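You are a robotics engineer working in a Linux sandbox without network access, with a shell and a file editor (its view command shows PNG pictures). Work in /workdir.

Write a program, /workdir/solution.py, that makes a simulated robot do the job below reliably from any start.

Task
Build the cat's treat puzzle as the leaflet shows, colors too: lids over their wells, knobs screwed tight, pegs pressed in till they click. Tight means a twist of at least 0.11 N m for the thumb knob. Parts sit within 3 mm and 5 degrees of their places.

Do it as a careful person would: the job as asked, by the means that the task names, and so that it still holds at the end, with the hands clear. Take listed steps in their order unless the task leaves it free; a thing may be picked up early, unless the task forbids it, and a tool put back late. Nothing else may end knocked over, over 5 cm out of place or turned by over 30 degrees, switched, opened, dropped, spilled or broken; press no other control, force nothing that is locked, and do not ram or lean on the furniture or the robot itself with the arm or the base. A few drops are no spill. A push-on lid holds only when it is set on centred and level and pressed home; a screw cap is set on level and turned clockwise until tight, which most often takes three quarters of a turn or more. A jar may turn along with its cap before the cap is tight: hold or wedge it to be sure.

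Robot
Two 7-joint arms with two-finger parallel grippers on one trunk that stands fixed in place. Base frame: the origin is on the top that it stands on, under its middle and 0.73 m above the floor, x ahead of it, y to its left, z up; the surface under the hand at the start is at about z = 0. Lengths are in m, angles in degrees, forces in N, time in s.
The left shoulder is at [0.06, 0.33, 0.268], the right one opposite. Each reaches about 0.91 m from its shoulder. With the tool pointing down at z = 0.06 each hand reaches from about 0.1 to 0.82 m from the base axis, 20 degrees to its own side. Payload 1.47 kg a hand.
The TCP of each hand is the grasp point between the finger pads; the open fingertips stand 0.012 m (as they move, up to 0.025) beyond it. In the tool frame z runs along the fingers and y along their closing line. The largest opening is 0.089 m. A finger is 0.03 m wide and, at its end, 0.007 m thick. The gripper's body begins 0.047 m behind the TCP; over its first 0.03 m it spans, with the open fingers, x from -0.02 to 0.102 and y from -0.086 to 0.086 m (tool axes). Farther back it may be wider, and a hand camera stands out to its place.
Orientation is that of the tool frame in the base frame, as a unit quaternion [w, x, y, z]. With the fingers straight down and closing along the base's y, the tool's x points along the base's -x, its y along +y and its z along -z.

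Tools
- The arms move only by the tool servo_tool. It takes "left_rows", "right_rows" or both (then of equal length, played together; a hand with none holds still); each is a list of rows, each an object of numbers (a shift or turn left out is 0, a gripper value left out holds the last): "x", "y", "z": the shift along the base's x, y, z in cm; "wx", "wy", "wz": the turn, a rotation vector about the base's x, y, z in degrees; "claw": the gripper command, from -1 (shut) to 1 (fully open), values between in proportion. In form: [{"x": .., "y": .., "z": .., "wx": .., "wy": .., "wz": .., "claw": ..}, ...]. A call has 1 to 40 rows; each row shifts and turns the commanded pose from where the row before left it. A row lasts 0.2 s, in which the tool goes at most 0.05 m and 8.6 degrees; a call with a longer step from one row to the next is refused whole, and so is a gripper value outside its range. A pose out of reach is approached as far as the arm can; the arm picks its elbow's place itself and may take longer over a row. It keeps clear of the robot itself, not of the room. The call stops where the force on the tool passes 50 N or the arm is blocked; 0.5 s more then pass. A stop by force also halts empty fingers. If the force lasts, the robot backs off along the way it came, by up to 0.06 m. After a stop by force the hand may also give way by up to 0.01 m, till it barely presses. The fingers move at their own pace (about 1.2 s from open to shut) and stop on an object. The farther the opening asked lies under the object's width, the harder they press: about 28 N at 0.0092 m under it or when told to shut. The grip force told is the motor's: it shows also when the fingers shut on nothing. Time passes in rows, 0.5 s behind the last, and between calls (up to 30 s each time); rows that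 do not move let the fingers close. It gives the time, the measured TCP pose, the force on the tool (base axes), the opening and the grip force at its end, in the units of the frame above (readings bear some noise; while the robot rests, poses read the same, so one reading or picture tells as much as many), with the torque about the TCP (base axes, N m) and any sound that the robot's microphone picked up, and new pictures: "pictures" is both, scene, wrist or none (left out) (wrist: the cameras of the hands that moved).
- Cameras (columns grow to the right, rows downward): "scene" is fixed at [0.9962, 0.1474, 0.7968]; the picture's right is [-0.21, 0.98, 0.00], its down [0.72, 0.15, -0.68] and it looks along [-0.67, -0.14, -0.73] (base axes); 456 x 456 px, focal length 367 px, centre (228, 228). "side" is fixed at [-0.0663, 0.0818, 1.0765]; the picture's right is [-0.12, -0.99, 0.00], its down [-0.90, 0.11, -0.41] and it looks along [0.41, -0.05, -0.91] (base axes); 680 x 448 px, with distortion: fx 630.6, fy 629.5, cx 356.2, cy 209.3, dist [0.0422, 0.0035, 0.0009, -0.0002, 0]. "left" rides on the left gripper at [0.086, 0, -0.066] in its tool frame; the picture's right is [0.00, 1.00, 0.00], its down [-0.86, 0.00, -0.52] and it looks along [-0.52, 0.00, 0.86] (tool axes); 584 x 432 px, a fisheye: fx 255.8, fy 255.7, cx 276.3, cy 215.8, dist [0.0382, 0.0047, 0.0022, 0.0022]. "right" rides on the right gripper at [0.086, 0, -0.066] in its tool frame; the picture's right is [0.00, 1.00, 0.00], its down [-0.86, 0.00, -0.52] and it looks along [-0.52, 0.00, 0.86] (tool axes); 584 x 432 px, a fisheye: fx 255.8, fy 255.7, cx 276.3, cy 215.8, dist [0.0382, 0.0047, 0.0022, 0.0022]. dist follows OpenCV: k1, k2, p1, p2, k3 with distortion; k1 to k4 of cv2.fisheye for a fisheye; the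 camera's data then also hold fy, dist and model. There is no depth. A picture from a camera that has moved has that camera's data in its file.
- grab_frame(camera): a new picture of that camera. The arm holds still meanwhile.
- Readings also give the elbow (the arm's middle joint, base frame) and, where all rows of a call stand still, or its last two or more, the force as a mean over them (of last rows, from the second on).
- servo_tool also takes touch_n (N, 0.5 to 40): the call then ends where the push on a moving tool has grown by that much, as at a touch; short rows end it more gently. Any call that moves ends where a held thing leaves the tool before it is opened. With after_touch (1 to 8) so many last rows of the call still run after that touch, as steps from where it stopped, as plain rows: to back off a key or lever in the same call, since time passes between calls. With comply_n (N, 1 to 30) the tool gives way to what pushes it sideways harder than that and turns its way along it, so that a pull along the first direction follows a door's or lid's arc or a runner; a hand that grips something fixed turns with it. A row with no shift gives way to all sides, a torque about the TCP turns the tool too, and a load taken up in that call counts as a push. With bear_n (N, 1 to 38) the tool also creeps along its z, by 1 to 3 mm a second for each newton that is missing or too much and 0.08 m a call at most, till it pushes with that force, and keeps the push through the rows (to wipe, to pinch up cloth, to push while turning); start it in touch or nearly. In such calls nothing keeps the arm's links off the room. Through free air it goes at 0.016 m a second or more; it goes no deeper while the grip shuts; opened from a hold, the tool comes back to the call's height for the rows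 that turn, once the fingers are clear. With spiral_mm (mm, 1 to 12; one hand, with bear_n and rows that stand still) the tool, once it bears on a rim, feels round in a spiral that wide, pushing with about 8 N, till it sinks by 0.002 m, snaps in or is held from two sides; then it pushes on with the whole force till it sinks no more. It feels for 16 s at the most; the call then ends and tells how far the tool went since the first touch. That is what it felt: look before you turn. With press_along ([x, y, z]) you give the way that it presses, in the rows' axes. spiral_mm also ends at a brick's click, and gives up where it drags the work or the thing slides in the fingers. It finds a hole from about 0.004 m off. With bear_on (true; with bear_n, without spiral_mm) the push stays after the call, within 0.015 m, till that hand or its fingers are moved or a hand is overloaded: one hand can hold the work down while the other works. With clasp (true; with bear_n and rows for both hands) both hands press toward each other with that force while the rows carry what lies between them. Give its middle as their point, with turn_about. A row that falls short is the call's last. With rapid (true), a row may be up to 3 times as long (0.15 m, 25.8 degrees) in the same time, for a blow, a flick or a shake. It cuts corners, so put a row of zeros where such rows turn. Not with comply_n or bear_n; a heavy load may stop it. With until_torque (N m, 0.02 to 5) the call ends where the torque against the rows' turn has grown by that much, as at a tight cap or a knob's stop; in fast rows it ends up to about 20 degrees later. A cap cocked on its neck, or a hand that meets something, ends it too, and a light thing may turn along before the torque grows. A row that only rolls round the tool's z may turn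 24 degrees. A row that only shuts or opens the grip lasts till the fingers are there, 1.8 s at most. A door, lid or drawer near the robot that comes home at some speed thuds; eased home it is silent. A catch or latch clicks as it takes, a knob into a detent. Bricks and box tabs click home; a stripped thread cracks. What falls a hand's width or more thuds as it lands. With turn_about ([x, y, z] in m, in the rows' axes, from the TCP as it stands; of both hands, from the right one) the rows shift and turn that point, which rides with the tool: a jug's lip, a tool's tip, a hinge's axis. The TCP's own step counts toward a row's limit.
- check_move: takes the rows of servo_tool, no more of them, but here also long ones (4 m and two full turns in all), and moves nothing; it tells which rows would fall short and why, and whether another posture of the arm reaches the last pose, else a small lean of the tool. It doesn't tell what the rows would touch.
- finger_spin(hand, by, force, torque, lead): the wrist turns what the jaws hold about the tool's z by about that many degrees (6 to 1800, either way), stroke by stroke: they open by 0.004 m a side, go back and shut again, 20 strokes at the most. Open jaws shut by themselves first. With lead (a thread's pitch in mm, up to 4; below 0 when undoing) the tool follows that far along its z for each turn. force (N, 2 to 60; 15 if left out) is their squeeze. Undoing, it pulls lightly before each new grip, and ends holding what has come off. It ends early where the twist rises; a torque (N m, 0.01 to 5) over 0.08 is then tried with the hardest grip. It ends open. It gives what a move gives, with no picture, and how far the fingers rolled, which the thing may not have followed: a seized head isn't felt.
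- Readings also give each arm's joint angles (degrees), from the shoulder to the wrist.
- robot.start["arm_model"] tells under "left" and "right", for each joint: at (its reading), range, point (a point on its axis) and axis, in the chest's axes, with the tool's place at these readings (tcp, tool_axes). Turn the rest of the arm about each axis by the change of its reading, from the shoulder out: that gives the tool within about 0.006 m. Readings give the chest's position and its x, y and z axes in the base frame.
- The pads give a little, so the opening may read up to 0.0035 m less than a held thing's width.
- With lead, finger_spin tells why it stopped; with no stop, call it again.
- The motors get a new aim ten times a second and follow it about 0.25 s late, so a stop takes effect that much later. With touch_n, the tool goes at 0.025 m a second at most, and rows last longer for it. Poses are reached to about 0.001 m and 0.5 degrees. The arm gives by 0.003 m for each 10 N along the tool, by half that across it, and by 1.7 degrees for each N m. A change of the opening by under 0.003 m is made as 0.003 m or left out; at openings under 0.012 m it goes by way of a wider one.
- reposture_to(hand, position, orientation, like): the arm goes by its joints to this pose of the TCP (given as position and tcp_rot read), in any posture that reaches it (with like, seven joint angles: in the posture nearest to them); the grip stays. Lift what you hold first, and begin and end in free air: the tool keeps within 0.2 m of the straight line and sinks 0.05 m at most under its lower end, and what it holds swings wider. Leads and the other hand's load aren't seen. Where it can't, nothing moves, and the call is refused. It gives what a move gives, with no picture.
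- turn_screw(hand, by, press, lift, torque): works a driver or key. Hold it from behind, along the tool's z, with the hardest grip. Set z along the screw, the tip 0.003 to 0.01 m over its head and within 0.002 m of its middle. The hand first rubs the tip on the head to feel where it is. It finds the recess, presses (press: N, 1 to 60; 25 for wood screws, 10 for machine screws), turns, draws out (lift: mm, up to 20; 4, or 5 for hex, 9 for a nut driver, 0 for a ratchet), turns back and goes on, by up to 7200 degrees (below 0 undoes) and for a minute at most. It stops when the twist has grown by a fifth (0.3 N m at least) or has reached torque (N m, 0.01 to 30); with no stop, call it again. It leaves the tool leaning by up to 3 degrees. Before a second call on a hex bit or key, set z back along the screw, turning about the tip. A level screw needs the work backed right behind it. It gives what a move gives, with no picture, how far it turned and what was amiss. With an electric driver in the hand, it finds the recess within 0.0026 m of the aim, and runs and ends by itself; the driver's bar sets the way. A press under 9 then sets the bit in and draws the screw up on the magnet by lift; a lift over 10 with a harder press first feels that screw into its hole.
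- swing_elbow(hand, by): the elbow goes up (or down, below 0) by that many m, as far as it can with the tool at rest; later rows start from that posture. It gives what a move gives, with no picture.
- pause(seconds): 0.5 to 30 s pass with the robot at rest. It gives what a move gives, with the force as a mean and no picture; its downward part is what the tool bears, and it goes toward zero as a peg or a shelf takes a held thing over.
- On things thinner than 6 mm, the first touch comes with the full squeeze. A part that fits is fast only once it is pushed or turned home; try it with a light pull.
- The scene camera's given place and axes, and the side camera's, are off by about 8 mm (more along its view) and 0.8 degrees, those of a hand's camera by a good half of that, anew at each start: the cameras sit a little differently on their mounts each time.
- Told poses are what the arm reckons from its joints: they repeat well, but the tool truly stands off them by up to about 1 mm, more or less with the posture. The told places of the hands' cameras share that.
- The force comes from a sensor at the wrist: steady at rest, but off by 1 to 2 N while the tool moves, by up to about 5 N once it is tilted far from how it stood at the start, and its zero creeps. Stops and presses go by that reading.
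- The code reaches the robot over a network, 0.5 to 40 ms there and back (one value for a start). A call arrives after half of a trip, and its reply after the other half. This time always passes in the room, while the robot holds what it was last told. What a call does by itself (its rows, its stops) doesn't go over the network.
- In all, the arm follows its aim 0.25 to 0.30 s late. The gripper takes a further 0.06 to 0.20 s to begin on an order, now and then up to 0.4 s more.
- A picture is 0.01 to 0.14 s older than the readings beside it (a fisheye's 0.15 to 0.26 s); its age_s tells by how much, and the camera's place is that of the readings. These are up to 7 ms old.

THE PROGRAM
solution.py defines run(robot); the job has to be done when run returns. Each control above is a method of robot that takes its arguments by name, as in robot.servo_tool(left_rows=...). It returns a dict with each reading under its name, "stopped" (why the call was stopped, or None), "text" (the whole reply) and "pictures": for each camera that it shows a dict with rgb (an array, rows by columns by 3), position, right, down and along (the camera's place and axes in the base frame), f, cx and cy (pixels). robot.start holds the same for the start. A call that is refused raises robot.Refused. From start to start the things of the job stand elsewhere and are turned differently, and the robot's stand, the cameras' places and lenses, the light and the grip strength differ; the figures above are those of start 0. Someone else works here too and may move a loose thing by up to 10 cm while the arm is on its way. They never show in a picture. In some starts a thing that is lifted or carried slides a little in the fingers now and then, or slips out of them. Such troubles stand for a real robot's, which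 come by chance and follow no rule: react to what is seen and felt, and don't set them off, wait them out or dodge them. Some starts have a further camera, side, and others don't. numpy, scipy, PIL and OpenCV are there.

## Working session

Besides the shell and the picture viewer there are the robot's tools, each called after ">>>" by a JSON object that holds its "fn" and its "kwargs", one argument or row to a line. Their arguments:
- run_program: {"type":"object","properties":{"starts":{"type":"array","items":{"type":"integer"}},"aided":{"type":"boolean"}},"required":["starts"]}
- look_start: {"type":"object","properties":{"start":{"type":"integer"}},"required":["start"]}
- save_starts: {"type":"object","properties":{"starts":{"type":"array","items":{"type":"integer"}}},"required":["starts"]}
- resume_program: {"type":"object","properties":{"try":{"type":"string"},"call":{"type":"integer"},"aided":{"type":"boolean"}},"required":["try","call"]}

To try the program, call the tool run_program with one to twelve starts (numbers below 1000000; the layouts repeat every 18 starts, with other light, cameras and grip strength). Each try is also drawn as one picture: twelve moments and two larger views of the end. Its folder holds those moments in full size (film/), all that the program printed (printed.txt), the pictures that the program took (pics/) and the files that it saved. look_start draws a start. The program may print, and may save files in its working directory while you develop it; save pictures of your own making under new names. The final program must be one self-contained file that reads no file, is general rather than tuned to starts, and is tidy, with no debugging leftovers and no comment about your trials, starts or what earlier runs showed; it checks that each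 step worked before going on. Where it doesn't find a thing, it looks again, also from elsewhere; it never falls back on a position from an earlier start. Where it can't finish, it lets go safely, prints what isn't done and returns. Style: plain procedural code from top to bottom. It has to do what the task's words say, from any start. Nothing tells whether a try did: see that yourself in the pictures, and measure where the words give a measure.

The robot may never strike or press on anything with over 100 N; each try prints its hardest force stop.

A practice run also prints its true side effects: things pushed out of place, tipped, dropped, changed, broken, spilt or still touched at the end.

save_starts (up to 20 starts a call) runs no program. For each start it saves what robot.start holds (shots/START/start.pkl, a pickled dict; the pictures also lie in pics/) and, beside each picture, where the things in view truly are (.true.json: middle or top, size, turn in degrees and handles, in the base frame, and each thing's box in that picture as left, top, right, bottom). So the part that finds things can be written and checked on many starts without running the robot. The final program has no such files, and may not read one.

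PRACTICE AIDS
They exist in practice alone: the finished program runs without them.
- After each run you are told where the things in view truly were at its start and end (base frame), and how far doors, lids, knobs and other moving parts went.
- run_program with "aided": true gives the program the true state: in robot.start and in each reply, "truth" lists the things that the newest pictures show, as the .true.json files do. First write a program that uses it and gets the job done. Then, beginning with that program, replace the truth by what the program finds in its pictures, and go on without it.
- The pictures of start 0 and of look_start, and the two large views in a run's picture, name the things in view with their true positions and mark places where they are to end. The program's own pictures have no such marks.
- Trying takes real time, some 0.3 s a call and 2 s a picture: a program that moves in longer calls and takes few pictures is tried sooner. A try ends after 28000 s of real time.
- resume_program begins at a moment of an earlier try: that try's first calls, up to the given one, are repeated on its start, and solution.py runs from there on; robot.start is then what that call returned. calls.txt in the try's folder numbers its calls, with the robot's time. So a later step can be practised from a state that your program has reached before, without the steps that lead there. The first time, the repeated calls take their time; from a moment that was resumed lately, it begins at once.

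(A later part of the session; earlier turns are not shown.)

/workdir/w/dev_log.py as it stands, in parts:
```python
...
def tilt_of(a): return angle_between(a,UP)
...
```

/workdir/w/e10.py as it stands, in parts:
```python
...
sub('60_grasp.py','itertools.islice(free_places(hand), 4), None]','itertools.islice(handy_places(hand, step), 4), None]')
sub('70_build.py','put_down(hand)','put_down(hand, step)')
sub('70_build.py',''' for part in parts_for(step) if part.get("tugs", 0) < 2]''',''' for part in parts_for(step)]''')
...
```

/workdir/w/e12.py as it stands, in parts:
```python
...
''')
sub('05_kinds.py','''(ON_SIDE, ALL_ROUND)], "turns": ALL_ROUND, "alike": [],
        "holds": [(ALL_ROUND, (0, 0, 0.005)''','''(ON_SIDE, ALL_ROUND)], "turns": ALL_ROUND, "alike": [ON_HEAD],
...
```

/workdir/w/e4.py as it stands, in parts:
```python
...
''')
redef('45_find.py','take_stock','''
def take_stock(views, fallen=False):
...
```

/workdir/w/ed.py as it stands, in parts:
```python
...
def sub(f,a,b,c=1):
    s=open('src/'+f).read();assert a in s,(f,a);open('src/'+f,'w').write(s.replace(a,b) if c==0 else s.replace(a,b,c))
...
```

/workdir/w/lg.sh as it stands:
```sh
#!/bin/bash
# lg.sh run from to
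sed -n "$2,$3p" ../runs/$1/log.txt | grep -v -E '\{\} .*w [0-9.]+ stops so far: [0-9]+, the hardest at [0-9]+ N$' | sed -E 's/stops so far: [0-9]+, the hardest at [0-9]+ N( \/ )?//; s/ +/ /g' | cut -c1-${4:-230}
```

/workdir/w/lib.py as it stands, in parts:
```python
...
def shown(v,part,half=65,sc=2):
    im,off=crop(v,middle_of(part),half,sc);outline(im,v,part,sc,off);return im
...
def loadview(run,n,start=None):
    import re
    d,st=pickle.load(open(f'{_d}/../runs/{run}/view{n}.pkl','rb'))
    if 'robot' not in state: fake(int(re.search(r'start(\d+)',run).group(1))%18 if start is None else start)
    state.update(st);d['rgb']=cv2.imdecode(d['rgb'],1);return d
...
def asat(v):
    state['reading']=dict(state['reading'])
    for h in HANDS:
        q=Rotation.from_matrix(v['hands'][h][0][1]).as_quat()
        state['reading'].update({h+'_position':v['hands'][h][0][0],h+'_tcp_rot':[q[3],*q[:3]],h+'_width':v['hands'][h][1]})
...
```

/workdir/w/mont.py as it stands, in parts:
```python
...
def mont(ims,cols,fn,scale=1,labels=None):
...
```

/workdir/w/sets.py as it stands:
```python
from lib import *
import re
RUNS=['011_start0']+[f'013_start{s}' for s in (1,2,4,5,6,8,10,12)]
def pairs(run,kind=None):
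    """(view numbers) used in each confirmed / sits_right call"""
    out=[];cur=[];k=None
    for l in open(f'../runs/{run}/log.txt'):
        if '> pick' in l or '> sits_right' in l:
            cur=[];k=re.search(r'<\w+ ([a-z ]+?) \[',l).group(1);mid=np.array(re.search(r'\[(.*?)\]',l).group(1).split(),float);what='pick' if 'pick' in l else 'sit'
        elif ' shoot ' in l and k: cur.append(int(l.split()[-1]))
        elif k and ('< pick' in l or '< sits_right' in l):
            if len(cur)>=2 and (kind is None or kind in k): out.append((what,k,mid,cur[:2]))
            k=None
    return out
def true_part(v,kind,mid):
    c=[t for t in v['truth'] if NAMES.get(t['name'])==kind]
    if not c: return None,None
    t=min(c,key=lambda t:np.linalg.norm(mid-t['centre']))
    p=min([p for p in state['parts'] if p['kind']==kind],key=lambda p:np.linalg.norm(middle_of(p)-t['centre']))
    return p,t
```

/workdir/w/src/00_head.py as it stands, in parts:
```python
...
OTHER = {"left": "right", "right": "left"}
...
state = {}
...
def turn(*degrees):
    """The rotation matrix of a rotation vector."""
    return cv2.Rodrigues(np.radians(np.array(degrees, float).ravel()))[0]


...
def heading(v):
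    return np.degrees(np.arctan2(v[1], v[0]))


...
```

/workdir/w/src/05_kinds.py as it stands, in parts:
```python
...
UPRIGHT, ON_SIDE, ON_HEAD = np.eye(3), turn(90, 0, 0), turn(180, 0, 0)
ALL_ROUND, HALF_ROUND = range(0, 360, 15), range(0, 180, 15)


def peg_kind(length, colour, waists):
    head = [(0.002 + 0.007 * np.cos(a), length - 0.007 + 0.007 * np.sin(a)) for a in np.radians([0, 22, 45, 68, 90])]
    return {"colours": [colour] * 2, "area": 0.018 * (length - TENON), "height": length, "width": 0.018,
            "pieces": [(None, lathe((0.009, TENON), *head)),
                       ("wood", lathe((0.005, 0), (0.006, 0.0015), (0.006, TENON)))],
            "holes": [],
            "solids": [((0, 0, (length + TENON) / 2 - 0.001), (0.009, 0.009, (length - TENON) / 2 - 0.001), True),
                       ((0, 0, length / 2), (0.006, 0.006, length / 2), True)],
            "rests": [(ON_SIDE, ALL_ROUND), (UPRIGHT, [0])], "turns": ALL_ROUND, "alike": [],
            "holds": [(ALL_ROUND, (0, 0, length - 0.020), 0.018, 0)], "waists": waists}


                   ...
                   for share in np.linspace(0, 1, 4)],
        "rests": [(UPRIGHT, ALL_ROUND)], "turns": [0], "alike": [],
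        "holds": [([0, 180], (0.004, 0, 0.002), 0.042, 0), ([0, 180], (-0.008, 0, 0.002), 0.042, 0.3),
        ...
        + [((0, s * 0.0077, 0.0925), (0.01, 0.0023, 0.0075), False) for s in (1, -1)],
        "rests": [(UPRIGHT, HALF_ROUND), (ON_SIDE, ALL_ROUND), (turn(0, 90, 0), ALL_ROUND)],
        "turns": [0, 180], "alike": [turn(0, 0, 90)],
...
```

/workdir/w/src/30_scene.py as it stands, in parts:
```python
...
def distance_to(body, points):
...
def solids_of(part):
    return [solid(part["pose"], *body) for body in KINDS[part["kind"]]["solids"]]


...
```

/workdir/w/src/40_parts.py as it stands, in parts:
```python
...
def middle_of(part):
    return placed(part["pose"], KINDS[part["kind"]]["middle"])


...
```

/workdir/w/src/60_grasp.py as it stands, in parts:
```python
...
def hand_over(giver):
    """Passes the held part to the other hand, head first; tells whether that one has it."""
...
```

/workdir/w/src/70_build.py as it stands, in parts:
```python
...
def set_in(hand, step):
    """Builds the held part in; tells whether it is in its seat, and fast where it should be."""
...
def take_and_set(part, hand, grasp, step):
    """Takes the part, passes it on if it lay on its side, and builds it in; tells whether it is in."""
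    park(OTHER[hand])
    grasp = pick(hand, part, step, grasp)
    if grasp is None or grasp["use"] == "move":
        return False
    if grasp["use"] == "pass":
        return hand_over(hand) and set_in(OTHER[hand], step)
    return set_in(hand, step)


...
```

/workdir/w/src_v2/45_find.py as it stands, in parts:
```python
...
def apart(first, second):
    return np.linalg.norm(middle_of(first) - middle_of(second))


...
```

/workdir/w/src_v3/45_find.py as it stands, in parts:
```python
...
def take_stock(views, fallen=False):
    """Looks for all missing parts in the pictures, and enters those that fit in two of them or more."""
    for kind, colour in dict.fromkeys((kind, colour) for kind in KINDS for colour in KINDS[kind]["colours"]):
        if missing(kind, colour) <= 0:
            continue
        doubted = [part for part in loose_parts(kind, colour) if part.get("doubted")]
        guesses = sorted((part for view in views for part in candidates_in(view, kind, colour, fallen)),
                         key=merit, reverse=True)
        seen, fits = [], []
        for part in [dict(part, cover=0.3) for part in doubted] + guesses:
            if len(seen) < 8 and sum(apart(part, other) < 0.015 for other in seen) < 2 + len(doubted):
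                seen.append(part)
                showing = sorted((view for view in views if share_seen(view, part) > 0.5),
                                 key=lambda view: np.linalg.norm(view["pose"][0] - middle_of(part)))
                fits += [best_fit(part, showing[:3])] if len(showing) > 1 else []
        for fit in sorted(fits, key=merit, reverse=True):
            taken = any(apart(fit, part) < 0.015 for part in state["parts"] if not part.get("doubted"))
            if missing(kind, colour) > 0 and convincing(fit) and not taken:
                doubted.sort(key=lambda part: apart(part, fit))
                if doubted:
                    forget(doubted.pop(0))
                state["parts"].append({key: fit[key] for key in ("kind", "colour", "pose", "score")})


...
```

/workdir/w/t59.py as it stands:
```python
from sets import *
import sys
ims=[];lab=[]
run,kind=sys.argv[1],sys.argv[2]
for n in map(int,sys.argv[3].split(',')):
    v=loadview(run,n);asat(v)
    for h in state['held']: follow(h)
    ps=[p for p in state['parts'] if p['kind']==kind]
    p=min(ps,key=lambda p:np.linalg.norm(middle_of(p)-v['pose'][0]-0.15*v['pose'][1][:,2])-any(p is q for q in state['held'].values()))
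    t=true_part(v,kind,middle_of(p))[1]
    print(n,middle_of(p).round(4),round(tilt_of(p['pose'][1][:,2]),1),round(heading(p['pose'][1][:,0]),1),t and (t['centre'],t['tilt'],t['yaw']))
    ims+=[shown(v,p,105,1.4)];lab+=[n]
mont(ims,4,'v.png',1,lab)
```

```bash
cd /workdir/w && ./lg.sh 017_start1205 52 290 200 | grep -v -E "fit best|rims|> |^ [0-9]+ [0-9.]+ p |height_over|measure_base" | sed 's/the force on the tool.*//' | head -120; python3 t59.py 017_start1205 post 22,23,24,25,26,27,28,29,30,31,32,33
```

```text
 64 133.5 * reposture_to right {'hand': 'right', 'position': [0.399868, -0.4299240000000001, 0.3], 'orientation': [np.float64(0.0), np.float64(1.0), np.float64(-6.123233995736766e-17), np.float64(0.0)
 67 137.6 shoot left 20
 67 137.6 fit confirmed [0.61] 37 moved [ 1.4 -2.4 -0. ] [-0. 0. 2.7]
 67 137.6 confirmed True <brown post [0.4742 0.2309 0.0587] tilt0.0 yaw93.2>
 70 142.8 shoot left 21
 70 142.8 fit confirmed [0.57 0.58] 68 moved [ 0.1 -0.1 -0. ] [ 0. 0. -0.1]
 70 142.8 confirmed True <brown post [0.4749 0.2294 0.0587] tilt0.0 yaw90.6>
 73 147.6 * servo_tool left {'touch_n': 4} [0.4746 0.2293 0.0995] F [0. 0. 0.] w 0.0316 
 74 148.9 < close_on True cpu0.0 grip [ 0.2761 0. 91.6499] axis [ 0.0002 -0.0074 -1. ] x [-0.0009 -1. 0.0074]
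 75 150.4 < lift True cpu0.0 
 76 152.2 FORCED DROP <brown post [0.458 0.1809 0.1138] tilt0.4 yaw90.2>
 77 153.5 travel SHORT left [[0.4339 0.1104 0.1376] tilt0.5 yaw179.5] [[0.4575 0.1801 0.1554] tilt0.7 yaw-179.9] [ 31.2 -3.1 -10.2 133.1 -1.5 49.9 22.1]
 77 153.5 FORGET <brown post [0.458 0.1809 0.1138] tilt0.4 yaw90.2>
 77 153.5 < line_up None cpu0.0 
 77 153.5 < set_in False cpu0.0 
 82 157.7 shoot left 22
 85 160.9 shoot left 23
 88 166.3 shoot left 24
 91 170.3 shoot left 25
 94 174.9 shoot left 26
 97 178.1 shoot left 27
 100 183.4 shoot left 28
 103 186.6 shoot left 29
 106 192.3 shoot left 30
 109 195.7 shoot left 31
 112 201.6 shoot left 32
 115 204.9 shoot left 33
 118 210.2 shoot left 34
 121 215.8 shoot left 35
 125 222.6 shoot right 36
 128 228.3 shoot right 37
 131 231.9 shoot right 38
 134 234.6 shoot right 39
 137 239.4 shoot right 40
 140 245.2 shoot right 41
 143 249.8 shoot right 42
 146 253.7 shoot right 43
 146 253.7 < search None cpu12.8 
 150 262.8 shoot left 44
 150 262.8 fit confirmed [0.23] -2 moved [ 2. -5.9 -0. ] [-0. 0. 3.2]
 150 262.8 confirmed True <brown post [0.4769 0.2997 0.0582] tilt3.8 yaw176.1>
 153 267.4 shoot left 45
 153 267.4 fit confirmed [0.19 0.15] -18 moved [ 0.8 -2.6 -0. ] [-0. 0. 7.8]
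 153 267.4 confirmed True <brown post [0.4749 0.3062 0.0605] tilt8.8 yaw-92.2>
 157 273.4 * servo_tool left {'touch_n': 4} [0.4768 0.3147 0.1155] F [-0.1 0.7 0.7] w 0.032 stopped in row 11 (left hand): TOUCH
 159 275.9 < close_on False cpu0.0 
 159 275.9 < pick None cpu1.0 
 162 279.3 shoot left 46
 162 279.3 fit confirmed [0.27] 0 moved [1.7 3.9 0. ] [ -0. -0. -15.4]
 162 279.3 confirmed True <brown post [0.4712 0.3043 0.0598] tilt11.0 yaw-90.6>
 165 283.2 shoot left 47
 165 283.2 fit confirmed [0.23 0.43] 14 moved [-0.2 3.7 0.1] [-0. -0.1 -1.1]
 165 283.2 confirmed True <brown post [0.4755 0.3062 0.0605] tilt8.6 yaw-90.0>
 169 288.9 * servo_tool left {'touch_n': 4} [0.4748 0.3125 0.1008] F [ 0.1 -0.1 0.3] w 0.032 
 170 290.3 < close_on True cpu0.0 grip [-0.0333 0. 90.8986] axis [-0.0046 0.0038 -1. ] x [-1. -0.003 0.0046]
 171 291.8 < lift True cpu0.0 
 174 296.3 shoot left 48
 174 296.3 fit fitted_across [0.41] 22 moved [-0.1 -1.2 1. ] [-0. -0.2 -0. ]
 174 296.3 fit fitted_across [0.4] 21 moved [-0.1 -1.3 1. ] [-0.3 -0.2 -0. ]
 174 296.3 measure_grip True grip [-0.6634 0.1241 90.3964] axis [-0.0045 0.0007 -1. ] x [-1. -0.0031 0.0045]
 177 298.9 < line_up [[ 0.068 0.112 -0.014] tilt180.0 yaw90.0] cpu0.5 
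 178 300.8 * servo_tool left {'touch_n': 4} [0.4338 0.1124 0.1134] F [0. 0. 0.] w 0.0199 stopped in row 7 (left hand): TOUCH
 182 304.1 < push None cpu0.0 
 182 304.1 < lower_in True cpu0.0 
 186 308.0 shoot left 49
 189 312.0 shoot left 50
 189 312.0 fit sits_right [0.46 0.31] 27 moved [-0.2 3.9 -0. ] [-0.1 -0.1 0.3]
 192 315.8 shoot left 51
 192 315.8 fit sits_right [0.44 0.3 0.39] 33 moved [-0.4 5.3 -0. ] [-0.1 -0.1 -1.2]
 192 315.8 < sits_right False cpu0.8 
 192 315.8 doubt DOUBT <brown post [0.4333 0.1113 0.0703] tilt0.1 yaw-90.1>
 192 315.8 < set_in False cpu1.3 
 197 319.9 shoot left 52
 200 323.8 shoot left 53
 200 323.8 FORGET <brown post [0.4333 0.1113 0.0703] tilt0.1 yaw-90.1>
 200 323.8 < search None cpu2.1 
 203 329.6 shoot left 54
 203 329.6 fit confirmed [0.25] -3 moved [-0. -1.1 0. ] [-0.1 -0. -3. ]
 203 329.6 confirmed True <brown post [0.4333 0.1159 0.0856] tilt3.8 yaw4.0>
 206 333.9 shoot left 55
 206 333.9 fit confirmed [0.24 0.35] 5 moved [-0. -1.2 0. ] [-0. -0. -1.4]
 206 333.9 confirmed True <brown post [0.4332 0.1156 0.0853] tilt3.8 yaw2.3>
 210 339.7 * servo_tool left {'touch_n': 4} [0.4331 0.12 0.1538] F [ 0. -0.1 0.2] w 0.0324 
 213 343.9 < close_on False cpu0.0 
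 213 343.9 < pick None cpu0.9 
 216 347.7 shoot left 56
 216 347.7 fit confirmed [0.26] -3 moved [-1.8 -3. 0. ] [-0. -0.1 2.4]
 216 347.7 confirmed True <brown post [0.4327 0.115 0.0841] tilt4.2 yaw-2.0>
 219 351.8 shoot left 57
 219 351.8 fit confirmed [0.23 0.25] -8 moved [0.6 1.6 0. ] [-0.1 -0. -2.3]
 219 351.8 confirmed True <brown post [0.4328 0.1151 0.0816] tilt4.8 yaw-0.8>
 223 357.6 * servo_tool left {'touch_n': 4} [0.4344 0.1212 0.1495] F [ 0.1 0. -0.2] w 0.032 
 226 361.8 < close_on False cpu0.0 
 226 361.8 < pick None cpu0.9 
 229 365.6 shoot left 58
 229 365.6 fit confirmed [0.19] -11 moved [ 2.3 -0.6 -0. ] [-0. 0. 12.1]
 229 365.6 confirmed True <brown post [0.4289 0.1179 0.0799] tilt3.9 yaw17.1>
 232 369.3 shoot left 59
 232 369.3 fit confirmed [0.17 0.25] -16 moved [ 3.4 -0.9 0. ] [-0. 0.1 1.1]
 232 369.3 confirmed True <brown post [0.4304 0.1167 0.0815] tilt4.2 yaw87.6>
 236 376.1 * servo_tool left {'touch_n': 4} [0.4346 0.1187 0.15 ] F [ 0. 0.1 -0.1] w 0.032 
 239 380.3 < close_on False cpu0.0 
 239 380.3 < pick None cpu0.9 
 242 385.5 shoot left 60
 242 385.5 fit confirmed [0.26] -3 moved [-3.4 2.1 0. ] [-0. 0. 3.3]
 242 385.5 confirmed True <brown post [0.4361 0.1156 0.0797] tilt5.7 yaw89.8>
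 245 388.4 shoot left 61
 245 388.4 fit confirmed [0.25 0.23] -9 moved [2.7 2.2 0. ] [-0.1 0. 0.5]
 245 388.4 confirmed True <brown post [0.4353 0.1152 0.0777] tilt4.4 yaw89.4>
 245 388.4 < pick None cpu0.6 
 245 388.4 < build False cpu24.4 
 245 388.4 < build False cpu0.7 
 245 388.4 < build False cpu0.7 
 245 388.4 < build False cpu0.7 
 247 397.6 VERDICT BAD ['post [-0.3 3.7 1. ] tilt4 dy0', 'post [-0.1 30.7 -6. ] tilt50 dy0', 'drum [-106.2 189.7 -51. ] tilt0 dy51'] ['post', 'post', 'drum']
 247 397.6 CWD /workdir/runs/017_start1205 maxrss 249
22 [0.4768 0.2989 0.0582] 2.4 88.2 ([0.475, 0.307, 0.06], 9, -90.0)
23 [0.4768 0.2989 0.0582] 2.4 88.2 ([0.475, 0.307, 0.06], 9, -90.0)
24 [0.4768 0.2989 0.0582] 2.4 88.2 ([0.475, 0.307, 0.06], 9, -90.0)
25 [0.4768 0.2989 0.0582] 2.4 88.2 ([0.475, 0.307, 0.06], 9, -90.0)
26 [0.4768 0.2989 0.0582] 2.4 88.2 ([0.475, 0.307, 0.06], 9, -90.0)
27 [0.4768 0.2989 0.0582] 2.4 88.2 ([0.475, 0.307, 0.06], 9, -90.0)
28 [0.4768 0.2989 0.0582] 2.4 88.2 ([0.475, 0.307, 0.06], 9, -90.0)
29 [0.4768 0.2989 0.0582] 2.4 88.2 ([0.475, 0.307, 0.06], 9, -90.0)
30 [0.4768 0.2989 0.0582] 2.4 88.2 ([0.475, 0.307, 0.06], 9, -90.0)
31 [0.4768 0.2989 0.0582] 2.4 88.2 ([0.475, 0.307, 0.06], 9, -90.0)
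32 [0.4768 0.2989 0.0582] 2.4 88.2 ([0.475, 0.307, 0.06], 9, -90.0)
33 [0.4768 0.2989 0.0582] 2.4 88.2 ([0.475, 0.307, 0.06], 9, -90.0)
```

View /workdir/w/v.png

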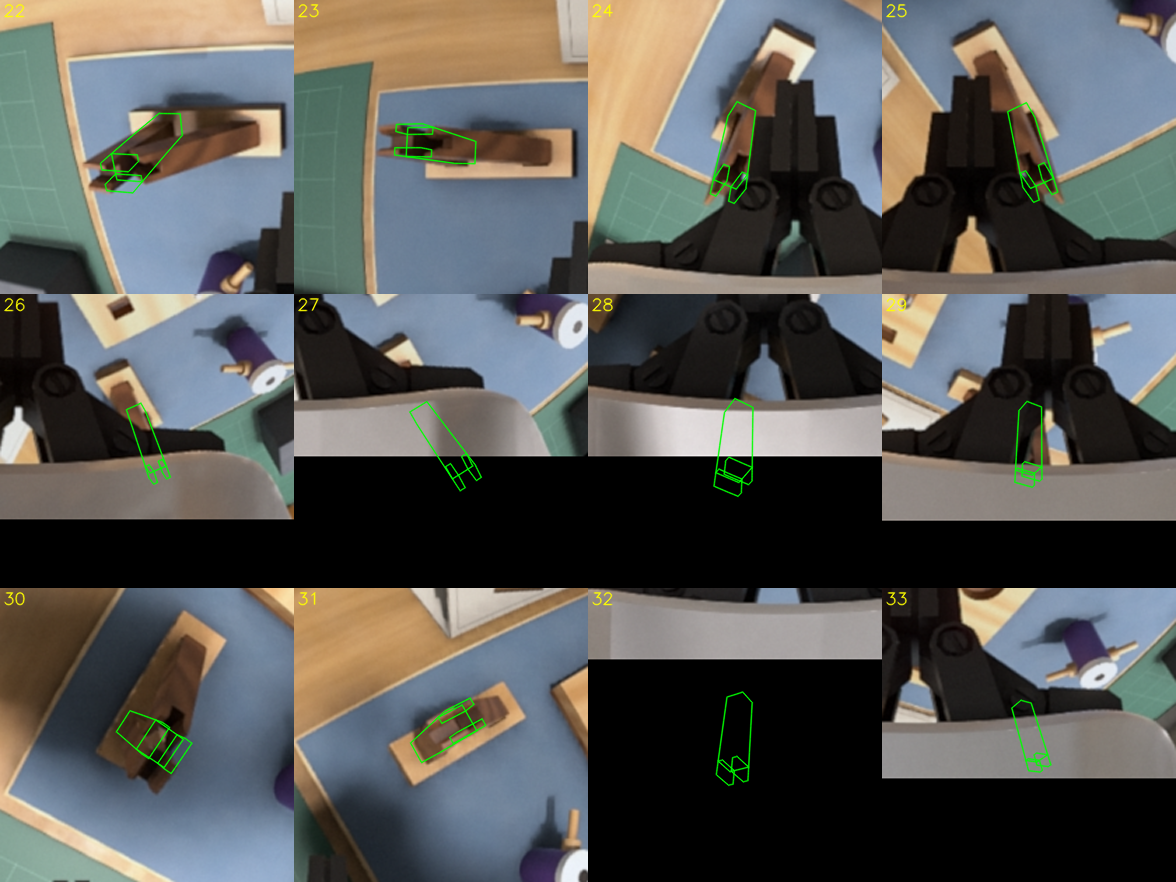

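```bash
cd /workdir/w && cat > e13.py <<'EOF'
from ed import *
sub('70_build.py','''    if grasp is None or grasp["use"] == "move":
        return False
    if grasp["use"] == "pass":
        return hand_over(hand) and set_in(OTHER[hand], step)
    return set_in(hand, step)
''','''    if grasp is not None and grasp["use"] == "pass":
        return hand_over(hand) and set_in(OTHER[hand], step)
    return grasp is not None and grasp["use"] == "build" and set_in(hand, step)
''')
sub('05_kinds.py','''ALL_ROUND, HALF_ROUND = range(0, 360, 15), range(0, 180, 15)
''','''ALL_ROUND, HALF_ROUND = range(0, 360, 15), range(0, 180, 15)
LEANING = [(turn(50, 0, 0), ALL_ROUND), (turn(0, 50, 0), ALL_ROUND)]
''')
sub('05_kinds.py','[(ON_SIDE, ALL_ROUND), (UPRIGHT, [0])]','[(ON_SIDE, ALL_ROUND), (UPRIGHT, [0]), LEANING[0]]')
sub('05_kinds.py','(turn(0, 90, 0), ALL_ROUND)],','(turn(0, 90, 0), ALL_ROUND), *LEANING],')
sub('05_kinds.py','"rests": [(UPRIGHT, ALL_ROUND)],','"rests": [(UPRIGHT, ALL_ROUND), *LEANING],')
sub('45_find.py','''            taken = any(apart(fit, part) < 0.015 for part in state["parts"] if not part.get("doubted"))
''','''            taken = any(distance_to(body, middle_of(fit)[None])[0] < 0.002
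                        for part in state["parts"] if not part.get("doubted") for body in solids_of(part))
''')
EOF
python3 e13.py; cat > t67.py <<'EOF'
# replay a search: t67.py run n1,n2 [n1,n2...]
from sets import *
import sys
ims=[];lab=[]
for ns in sys.argv[2:]:
    ns=list(map(int,ns.split(',')));V=[loadview(sys.argv[1],n) for n in ns];asat(V[-1]);before=list(state['parts'])
    t=time.process_time();take_stock(V,True);print(ns,'cpu',round(time.process_time()-t,1))
    for p in state['parts']:
        if not any(p is q for q in before):
            t=true_part(V[-1],p['kind'],middle_of(p))[1]
            print(' ',p['kind'],middle_of(p).round(3),round(tilt_of(p['pose'][1][:,2])),round(heading(p['pose'][1][:,0])),round(p['score'],2),t and(t['centre'],t['tilt'],t['yaw']))
            ims+=[shown(v,p,100,1.4) for v in V];lab+=ns
if ims: mont(ims,4,'v.png',1,lab)
EOF
python3 t67.py 017_start1205 22,23 30,31 52,53;  python3 t67.py 015_start902 184,185 187,188;python3 t67.py 017_start1205 22,23 52,53
```

```text
[22, 23] cpu 1.6
[30, 31] cpu 1.7
  post [0.476 0.257 0.053] 45 90 0.57 ([0.476, 0.258, 0.055], 45, -90.0)
[52, 53] cpu 2.2
  post [0.433 0.062 0.068] 48 92 0.48 ([0.433, 0.062, 0.064], 50, -90.0)
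  post [0.433 0.114 0.07 ] 4 -91 0.48 ([0.433, 0.115, 0.071], 4, -90.0)
[184, 185] cpu 1.4
[187, 188] cpu 1.3
  post [0.405 0.093 0.049] 67 -10 0.46 ([0.401, 0.089, 0.061], 64, 90.0)
[22, 23] cpu 1.6
[52, 53] cpu 2.2
  post [0.433 0.062 0.068] 48 92 0.48 ([0.433, 0.062, 0.064], 50, -90.0)
  post [0.433 0.114 0.07 ] 4 -91 0.48 ([0.433, 0.115, 0.071], 4, -90.0)
```

View /workdir/w/v.png

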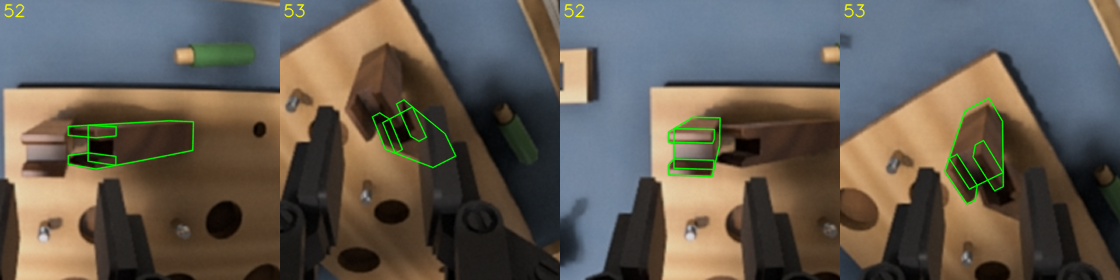

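```bash
cd /workdir/w; wc -l src/*.py; cat src/00_head.py src/05_kinds.py src/10_arm.py
```

```text
  197 src/00_head.py
   94 src/05_kinds.py
  152 src/10_arm.py
  209 src/20_cam.py
  267 src/30_scene.py
  244 src/40_parts.py
  192 src/45_find.py
   59 src/50_leaflet.py
  372 src/60_grasp.py
  265 src/70_build.py
 2051 total
"""Builds the cat's treat puzzle in the order of its leaflet.

The hand cameras are calibrated on the holes of the puzzle base. Each part is then found by its
colour, measured by fitting its shape to two pictures, gripped where the hand is clear, measured
again between the fingers, set in by touch and checked. Pegs lie on their sides, so one hand picks
them up and passes them head first to the other, which presses them in.

Lengths are in m and angles in degrees. A pose is a pair (position, rotation matrix).
"""
import contextlib
import functools
import itertools

import cv2
import numpy as np
from scipy.optimize import least_squares
from scipy.spatial.transform import Rotation

HANDS = ("left", "right")
OTHER = {"left": "right", "right": "left"}
SIDE = {"left": 1.0, "right": -1.0}
UP = np.array([0.0, 0.0, 1.0])
DOWN = np.diag([-1.0, 1.0, -1.0])
FULL_OPENING = 0.0888
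PAD_HALF = 0.015
CAMERA_IN_TOOL = np.array([0.086, 0.0, -0.066])
CAMERA_TURN = Rotation.from_euler("ZX", [90, -31.2], degrees=True).as_matrix()
CAMERA_AXIS = CAMERA_TURN[:, 2]

# The puzzle base, about the middle of its top: x away from the robot, y to the left.
BASE_THICKNESS = 0.025
STUD_HEIGHT = 0.024
THREAD_START = 0.020
KNOB_SEAT = 0.013
WELL_DEPTH = 0.014
CLICK_TRAVEL = 0.005
SOCKETS = [(0.068, 0.112), (0.068, 0.032)]
PEG_HOLES = [(0.072, -0.040), (0.072, -0.120), (0.040, -0.080), (0.005, -0.120)]
LID_WELLS = [(0.002, 0.082), (0.002, -0.015)]
STUDS = [(0.002, 0.122), (0.002, 0.025)]
CUP_WELLS = [(-0.062, 0.100), (-0.062, 0.020), (-0.062, -0.060)]
BASE = (np.array([0.100, 0.150]),
        [(xy, 0.0103, "square") for xy in SOCKETS] + [(xy, 0.0062, "round") for xy in PEG_HOLES]
        + [(xy, 0.0158, "round") for xy in LID_WELLS] + [(xy, 0.0216, "round") for xy in CUP_WELLS])

# The project board and what belongs to it, about the middle of its mat.
MAT_HALF = np.array([0.185, 0.400])
MAT_THICKNESS = 0.009
RACK = (np.array([0.020, 0.0925]), [((0.0, y), 0.0066, "round") for y in (-0.0675, -0.0225, 0.0225, 0.0675)])
RACK_TOP = np.array([0.115, -0.2825, 0.017])
STAND_HALF = np.array([0.020, 0.065])
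STAND_TOP = np.array([0.115, 0.265, 0.017])
LEAFLET_FOOT = np.array([0.2, 0.0, -0.008])
LEAFLET_LEAN = 29.6
TALLEST_LOOSE = 0.105
PLAN_MIDDLE = np.array([0.0, -0.10, 0.045])
PLAN_SCALE = 0.348

LEAST_SCORE = 0.3
GOOD_SCORE = 0.45
LEAST_EDGES = 25
LEAST_ROOM = 0.0015
ROUTE_ROOM = 0.018
SHOULDER_ROOM = 0.27
FLOOR_CREDIT = 0.004
STAND_OFF = 0.06
HOVER = 0.012
TOUCH = 4
ARM_GIVE = 0.00025
PUSH_STEP = 0.003
SEATING_FORCE = 10
CLICK_FORCE = 41
KNOB_TORQUE = 0.16
KNOB_LEAD = 0.00125
ATTEMPTS = 8
LEVEL_SLACK = (0.02, 0.02, 0.0004, 0.3, 0.3, 30)

state = {}


# ---------------------------------------------------------------- geometry

def unit(v):
    return v / (np.linalg.norm(v, axis=-1, keepdims=True) + 1e-12)


def turn(*degrees):
    """The rotation matrix of a rotation vector."""
    return cv2.Rodrigues(np.radians(np.array(degrees, float).ravel()))[0]


def turn_between(first, second):
    """The rotation vector that takes one orientation to another."""
    return np.degrees(Rotation.from_matrix(second @ first.T).as_rotvec())


def turn_apart(first, second):
    """The angle by which two poses differ."""
    return np.degrees(np.arccos(np.clip((np.sum(first[1] * second[1]) - 1) / 2, -1, 1)))


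def close_to(first, second, shift, rotation):
    return np.linalg.norm(first[0] - second[0]) < shift and turn_apart(first, second) < rotation


def heading(v):
    return np.degrees(np.arctan2(v[1], v[0]))


def angle_between(first, second):
    return np.degrees(np.arccos(np.clip(unit(first) @ unit(second), -1, 1)))


def turn_onto(first, second):
    """The least rotation that takes one direction onto another."""
    return turn(angle_between(first, second) * unit(np.cross(first, second)))


def wrapped(angle, period=360.0):
    return (angle + period / 2) % period - period / 2


def pointing(yaw, pitch=0.0):
    """Fingers down, turned by yaw; a positive pitch lowers the camera's side of the hand."""
    return turn(0, 0, yaw) @ turn(0, -pitch, 0) @ DOWN


def placed(pose, points):
    return np.asarray(points) @ pose[1].T + pose[0]


def chained(outer, inner):
    return placed(outer, inner[0]), outer[1] @ inner[1]


def inverse(pose):
    return -pose[1].T @ pose[0], pose[1].T


def shifted(pose, by):
    return pose[0] + by, pose[1]


def nudged(pose, change):
    """The pose shifted by change[:3] and turned about its own origin by change[3:] (radians)."""
    return pose[0] + change[:3], cv2.Rodrigues(np.array(change[3:6], float))[0] @ pose[1]


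def ring(radius, z=0.0, count=36, centre=(0.0, 0.0)):
    t = np.arange(count) * 2 * np.pi / count
    return np.c_[centre[0] + radius * np.cos(t), centre[1] + radius * np.sin(t), np.full(count, z)]


def box_points(low, high, spacing):
    """Points on the faces of a box."""
    axes = [np.linspace(min(a, b), max(a, b), 2 + int(abs(b - a) / spacing)) for a, b in zip(low, high)]
    grid = np.stack(np.meshgrid(*axes, indexing="ij"), -1)
    outer = np.ones(grid.shape[:3], bool)
    outer[1:-1, 1:-1, 1:-1] = False
    return grid[outer]


def middle_of_points(points):
    return (points.min(0) + points.max(0)) / 2


def lathe(*profile):
    """Points of a round body about z, from pairs of radius and height."""
    return np.vstack([ring(radius, z) for radius, z in profile])


def rod(radius, start, end, z):
    """Points of a round bar along x."""
    return lathe((radius, start), (radius, end))[:, [2, 0, 1]] + [0, 0, z]


def fingertip(opening):
    """How far the fingertips stand beyond the TCP."""
    return 0.025 - 0.0547 + np.sqrt(0.0547 ** 2 - ((opening - 0.018) / 2) ** 2)


def hand_boxes(opening):
    """The gripper as boxes (low corner, high corner) in the tool frame; the fingers come first."""
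    tip, inner, outer = fingertip(opening), opening / 2, 0.053 + 0.39 * opening
    middle = (inner + 0.02 + outer) / 2
    finger = [((-PAD_HALF, inner, tip - 0.045), (PAD_HALF, inner + 0.007, tip)),
              ((-0.008, inner + 0.007, tip - 0.045), (0.008, inner + 0.014, tip - 0.011)),
              ((-0.016, inner + 0.001, tip - 0.065), (0.016, inner + 0.020, tip - 0.037)),
              ((-0.009, inner + 0.020, -0.075), (0.009, middle, tip - 0.048)),
              ((-0.009, middle, -0.080), (0.009, outer, tip - 0.062))]
    boxes = [(np.array(low) * [1, s, 1], np.array(high) * [1, s, 1]) for low, high in finger for s in (1, -1)]
    body = [((-0.027, -0.056, -0.100), (0.027, 0.056, -0.045)), ((-0.040, -0.053, -0.200), (0.040, 0.053, -0.100)),
            ((-0.060, -0.025, -0.122), (-0.030, 0.025, -0.080)), ((0.072, -0.017, -0.100), (0.110, 0.017, -0.050)),
            ((-0.050, -0.050, -0.295), (0.050, 0.050, -0.200))]
    return boxes + [(np.array(low), np.array(high)) for low, high in body]


# ---------------------------------------------------------------- the parts
# A part's frame has its origin under the part and z up as it is built in.
#   colours: one for each part of the kind        area: about what a camera sees of that colour
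#   pieces:  convex, each with its colour (None: the part's own)
#   holes:   rims (middle, radius) round a dark inside
#   solids:  (middle, half sizes, round) for tests of clearance and sight
#   rests:   the ways it can lie, the usual one first, each with the yaws to try
#   turns:   the yaws that leave it the same      alike: turns of it that look nearly the same
#   holds:   grasps from above: (yaws, the point between the fingertips, width, cost)
#   waists:  where along it the fingers of a hand that passes it on may sit

TENON = 0.012
LID_HOLE = 0.040
FORK_FLOOR = 0.085
FORK_DEPTH = 0.015
AXLE_HEIGHT = 0.050
AXLE_RADIUS = 0.004
COLLAR_RADIUS = 0.008
GLOSSY = ("red", "yellow", "wood")
UPRIGHT, ON_SIDE, ON_HEAD = np.eye(3), turn(90, 0, 0), turn(180, 0, 0)
ALL_ROUND, HALF_ROUND = range(0, 360, 15), range(0, 180, 15)
LEANING = [(turn(50, 0, 0), ALL_ROUND), (turn(0, 50, 0), ALL_ROUND)]


def peg_kind(length, colour, waists):
    head = [(0.002 + 0.007 * np.cos(a), length - 0.007 + 0.007 * np.sin(a)) for a in np.radians([0, 22, 45, 68, 90])]
    return {"colours": [colour] * 2, "area": 0.018 * (length - TENON), "height": length, "width": 0.018,
            "pieces": [(None, lathe((0.009, TENON), *head)),
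                       ("wood", lathe((0.005, 0), (0.006, 0.0015), (0.006, TENON)))],
            "holes": [],
            "solids": [((0, 0, (length + TENON) / 2 - 0.001), (0.009, 0.009, (length - TENON) / 2 - 0.001), True),
                       ((0, 0, length / 2), (0.006, 0.006, length / 2), True)],
            "rests": [(ON_SIDE, ALL_ROUND), (UPRIGHT, [0]), LEANING[0]], "turns": ALL_ROUND, "alike": [],
            "holds": [(ALL_ROUND, (0, 0, length - 0.020), 0.018, 0)], "waists": waists}


KINDS = {
    "lid": {
        "colours": ["teal"] * 2, "area": 0.0024, "height": 0.012, "width": 0.042,
        "pieces": [(None, np.vstack([ring(radius, z, 48, (x, 0)) for radius, x in ((0.0209, 0), (0.0129, LID_HOLE))
                                     for z in (0, 0.012)]))],
        "holes": [((LID_HOLE, 0, 0.012), 0.0048)],
        "solids": [((share * LID_HOLE, 0, 0.006), (0.021 - share * 0.008,) * 2 + (0.006,), True)
                   for share in np.linspace(0, 1, 4)],
        "rests": [(UPRIGHT, ALL_ROUND), *LEANING], "turns": [0], "alike": [],
        "holds": [([0, 180], (0.004, 0, 0.002), 0.042, 0), ([0, 180], (-0.008, 0, 0.002), 0.042, 0.3),
                  ([90, 270], (0.016, 0, 0.002), 0.074, 0.2), ([20, 160, 200, 340], (-0.008, 0, 0.002), 0.042, 0.9)],
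        "waists": []},
    "knob": {
        "colours": ["white"] * 2, "area": 0.0008, "height": 0.020, "width": 0.028,
        "pieces": [(None, lathe((0.014, 0), (0.014, 0.018), (0.0134, 0.020)))],
        "holes": [((0, 0, 0), 0.0044)],
        "solids": [((0, 0, 0.010), (0.014, 0.014, 0.010), True)],
        "rests": [(UPRIGHT, [0]), (ON_SIDE, ALL_ROUND)], "turns": ALL_ROUND, "alike": [ON_HEAD],
        "holds": [(ALL_ROUND, (0, 0, 0.005), 0.028, 0)], "waists": []},
    "cup": {
        "colours": ["red", "yellow", "blue"], "area": 0.0019, "height": 0.038, "width": 0.042,
        "pieces": [(None, lathe((0.0209, 0), (0.0209, 0.036))), (None, lathe((0.0222, 0.0375), (0.0222, 0.0378)))],
        "holes": [((0, 0, 0.0378), 0.0171)],
        "solids": [((0, 0, 0.019), (0.021, 0.021, 0.019), True)],
        "rests": [(UPRIGHT, [0]), (ON_SIDE, ALL_ROUND)], "turns": ALL_ROUND, "alike": [ON_HEAD],
        "holds": [(ALL_ROUND, (0, 0, 0.023), 0.042, 0)], "waists": [0.004]},
    "short peg": peg_kind(0.050, "orange", [0.012, 0.008]),
    "tall peg": peg_kind(0.067, "green", [0.028, 0.020, 0.012]),
    "post": {
        "colours": ["brown"] * 2, "area": 0.0015, "height": 0.100, "width": 0.020,
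        "pieces": [(None, box_points((-0.01, -0.01, 0), (0.01, 0.01, FORK_FLOOR), 1))]
        + [(None, box_points((-0.01, s * 0.0053, FORK_FLOOR), (0.01, s * 0.01, 0.100), 1)) for s in (1, -1)],
        "holes": [],
        "solids": [((0, 0, FORK_FLOOR / 2), (0.01, 0.01, FORK_FLOOR / 2), False)]
        + [((0, s * 0.0077, 0.0925), (0.01, 0.0023, 0.0075), False) for s in (1, -1)],
        "rests": [(UPRIGHT, HALF_ROUND), (ON_SIDE, ALL_ROUND), (turn(0, 90, 0), ALL_ROUND), *LEANING],
        "turns": [0, 180], "alike": [turn(0, 0, 90)],
        "holds": [([0, 90, 180, 270], (0, 0, 0.066), 0.020, 0)], "waists": [0.045, 0.030]},
    "drum": {
        "colours": ["white"], "area": 0.0025, "height": 0.0705, "width": 0.042,
        "pieces": [(None, lathe((0.0208, 0.062), (0.0208, 0.0705))), ("purple", lathe((0.0198, 0), (0.0198, 0.062)))]
        + [("wood", rod(AXLE_RADIUS, s * 0.0286, s * 0.053, AXLE_HEIGHT)) for s in (1, -1)]
        + [("wood", rod(COLLAR_RADIUS, s * 0.020, s * 0.0286, AXLE_HEIGHT)) for s in (1, -1)],
        "holes": [((0, 0, 0.0705), 0.0054)],
        "solids": [((0, 0, 0.031), (0.020, 0.020, 0.031), True), ((0, 0, 0.0662), (0.021, 0.021, 0.0043), True),
                   ((0, 0, AXLE_HEIGHT), (0.053, 0.003, 0.003), False)],
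        "rests": [(UPRIGHT, HALF_ROUND), (ON_SIDE, ALL_ROUND)], "turns": [0, 180],
        "alike": [turn(0, 0, yaw) for yaw in range(20, 180, 20)],
        "holds": [([0, 180], (0, 0, 0.046), 0.042, 0), ([20, 160, 200, 340], (0, 0, 0.046), 0.042, 0.2)],
        "waists": [0.022]},
}
for shape in KINDS.values():
    shape["outline"] = np.vstack([points[::1 + len(points) // 40] for _, points in shape["pieces"]])
    shape["body"] = [(colour, points) for colour, points in shape["pieces"] if colour != "wood"]
    shape["middle"] = middle_of_points(shape["outline"])
    shape["heart"] = middle_of_points(np.vstack([points for _, points in shape["body"]]))


# ---------------------------------------------------------------- arms

def command(name, **arguments):
    """Calls a control of the robot, and keeps its readings and what it heard."""
    reply = getattr(state["robot"], name)(**arguments)
    if "left_position" in reply:
        state["reading"] = reply
    state["heard"] += "".join(line for line in reply["text"].splitlines() if line.startswith("heard"))
    return reply


def reading(hand, name):
    return np.array(state["reading"][f"{hand}_{name}"], float)


def tool_pose(hand):
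    w, x, y, z = reading(hand, "tcp_rot")
    return reading(hand, "position"), Rotation.from_quat([x, y, z, w]).as_matrix()


def opening_of(hand):
    return float(reading(hand, "width"))


def claw_for(opening):
    return float(np.clip(2 * opening / FULL_OPENING - 1, -1, 1))


def arm_at(hand, joints):
    """The tool's pose, and a point and the axis of each joint, for these joint angles."""
    model = state["robot"].start["arm_model"][hand]
    frame, points, axes = state["chest"], [], []
    for point, axis, angle in zip(model["point"], model["axis"], np.asarray(joints) - model["at"]):
        point, axis = np.array(point), unit(np.array(axis))
        points.append(placed(frame, point))
        axes.append(frame[1] @ axis)
        rotation = turn(axis * angle)
        frame = chained(frame, (point - rotation @ point, rotation))
    return chained(frame, (np.array(model["tcp"]), np.array(model["tool_axes"]).T)), np.array(points), np.array(axes)


def joint_room(hand, joints):
    """How far the tightest joint is from an end of its range, or the wrist from being stretched straight."""
    limits = np.array(state["robot"].start["arm_model"][hand]["range"])
    return float(min((joints - limits[:, 0]).min(), (limits[:, 1] - joints).min(), joints[5] - 8))


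def joints_for(hand, pose, seed):
    """Joint angles near the seed that reach the pose, the last one wound into its range, or None."""
    joints = np.array(seed, float)
    for _ in range(40):
        tool, points, axes = arm_at(hand, joints)
        error = np.r_[pose[0] - tool[0], 0.25 * np.radians(turn_between(tool[1], pose[1]))]
        if np.linalg.norm(error) < 5e-4:
            joints[6] = wrapped(joints[6])
            return joints
        jacobian = np.c_[np.cross(axes, tool[0] - points), 0.25 * axes].T
        step = np.degrees(jacobian.T @ np.linalg.solve(jacobian @ jacobian.T + 2e-4 * np.eye(6), error))
        joints += step * min(1.0, 25.0 / np.abs(step).max())
    return None


def easy_joints(hand, pose):
    """The posture with the elbow up that reaches the pose, or None."""
    shoulder = arm_at(hand, np.zeros(7))[1][0]
    wrist = placed(pose, [0, 0, -0.247])
    bearing = -SIDE[hand] * heading(wrist - shoulder)
    seed = np.array([bearing + 15, -10, -15, 130, 0, 60, 0.0])
    tool, _, axes = arm_at(hand, seed)
    x = tool[1].T @ pose[1][:, 0]
    seed[6] = np.sign(axes[6] @ tool[1][:, 2]) * heading(x)
    return joints_for(hand, pose, seed)


def as_row(shift, rotation):
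    return dict(zip(("x", "y", "z", "wx", "wy", "wz"), map(float, np.r_[100 * shift, rotation])))


def rows_through(poses, step=0.03, swing=7.0, ease=True):
    """Rows along straight lines through the poses, slower at both ends of each line."""
    rows = []
    for start, end in zip(poses, poses[1:]):
        shift, rotation = end[0] - start[0], turn_between(start[1], end[1])
        count = int(np.ceil(max(np.linalg.norm(shift) / step, np.linalg.norm(rotation) / swing, 1e-6)))
        shares = np.r_[0.5, np.ones(count - 1), 0.5] if ease and count > 1 else np.ones(count)
        rows += [as_row(shift * share, rotation * share) for share in shares / shares.sum()]
    return rows


def play(hand, rows, **options):
    """Runs any number of rows; tells why they stopped early, or None."""
    for first in range(0, len(rows), 40):
        stopped = command("servo_tool", **{f"{hand}_rows": rows[first:first + 40]}, **options)["stopped"]
        if stopped:
            return stopped
    return None


def move(hand, *poses, step=0.03, swing=7.0, opening=None, **options):
    rows = rows_through([tool_pose(hand), *poses], step, swing, ease="touch_n" not in options)
    if opening is not None:
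        rows[0]["claw"] = claw_for(opening)
    return play(hand, rows, **options)


def settle(hand, pose):
    """Goes to a pose nearby and takes out what the arm misses it by."""
    for _ in range(3):
        if move(hand, pose, step=0.01, swing=4.0) or near(hand, pose, 0.0004, 0.4):
            break


def near(hand, pose, shift=0.004, rotation=2.0):
    return close_to(tool_pose(hand), pose, shift, rotation)


def backed(pose, distance):
    """The pose drawn back along the fingers."""
    return shifted(pose, -distance * pose[1][:, 2])


def set_opening(hand, opening):
    command("servo_tool", **{f"{hand}_rows": [{"claw": claw_for(opening)}]})


def push(hand, force):
    """Presses straight down in steps, till the force is reached or something has clicked home, and eases off.

    Under such a load the arm gives way outward, so each step leans in, and takes out what is left of that.
    """
    start, rest = tool_pose(hand)[0], reading(hand, "contact_force")
    inward = unit((state["shoulder"][hand] - start) * [1, 1, 0])
    aim, load = start, np.zeros(3)
    while load[2] < (SEATING_FORCE if "snap" in state["heard"] else force) and start[2] - aim[2] < 0.05:
        step = (start - tool_pose(hand)[0] + ARM_GIVE * load) * [1, 1, 0] + PUSH_STEP * (0.4 * inward - UP)
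        if play(hand, [as_row(step, np.zeros(3))]):
            return
        aim, load = aim + step, reading(hand, "contact_force") - rest
    play(hand, [as_row((tool_pose(hand)[0] - aim) / 3, np.zeros(3))] * 3)


def winding(hand, start, end, joints):
    """Poses from start to end that turn the hand the way its last joint allows."""
    goal = easy_joints(hand, end)
    if goal is None:
        return [end]
    count = 1 + int(np.abs(goal - joints).max() / 100)
    between = [(start[0] + share * (end[0] - start[0]), arm_at(hand, joints + share * (goal - joints))[0][1])
               for share in np.arange(1, count) / count]
    return between + [end]
```

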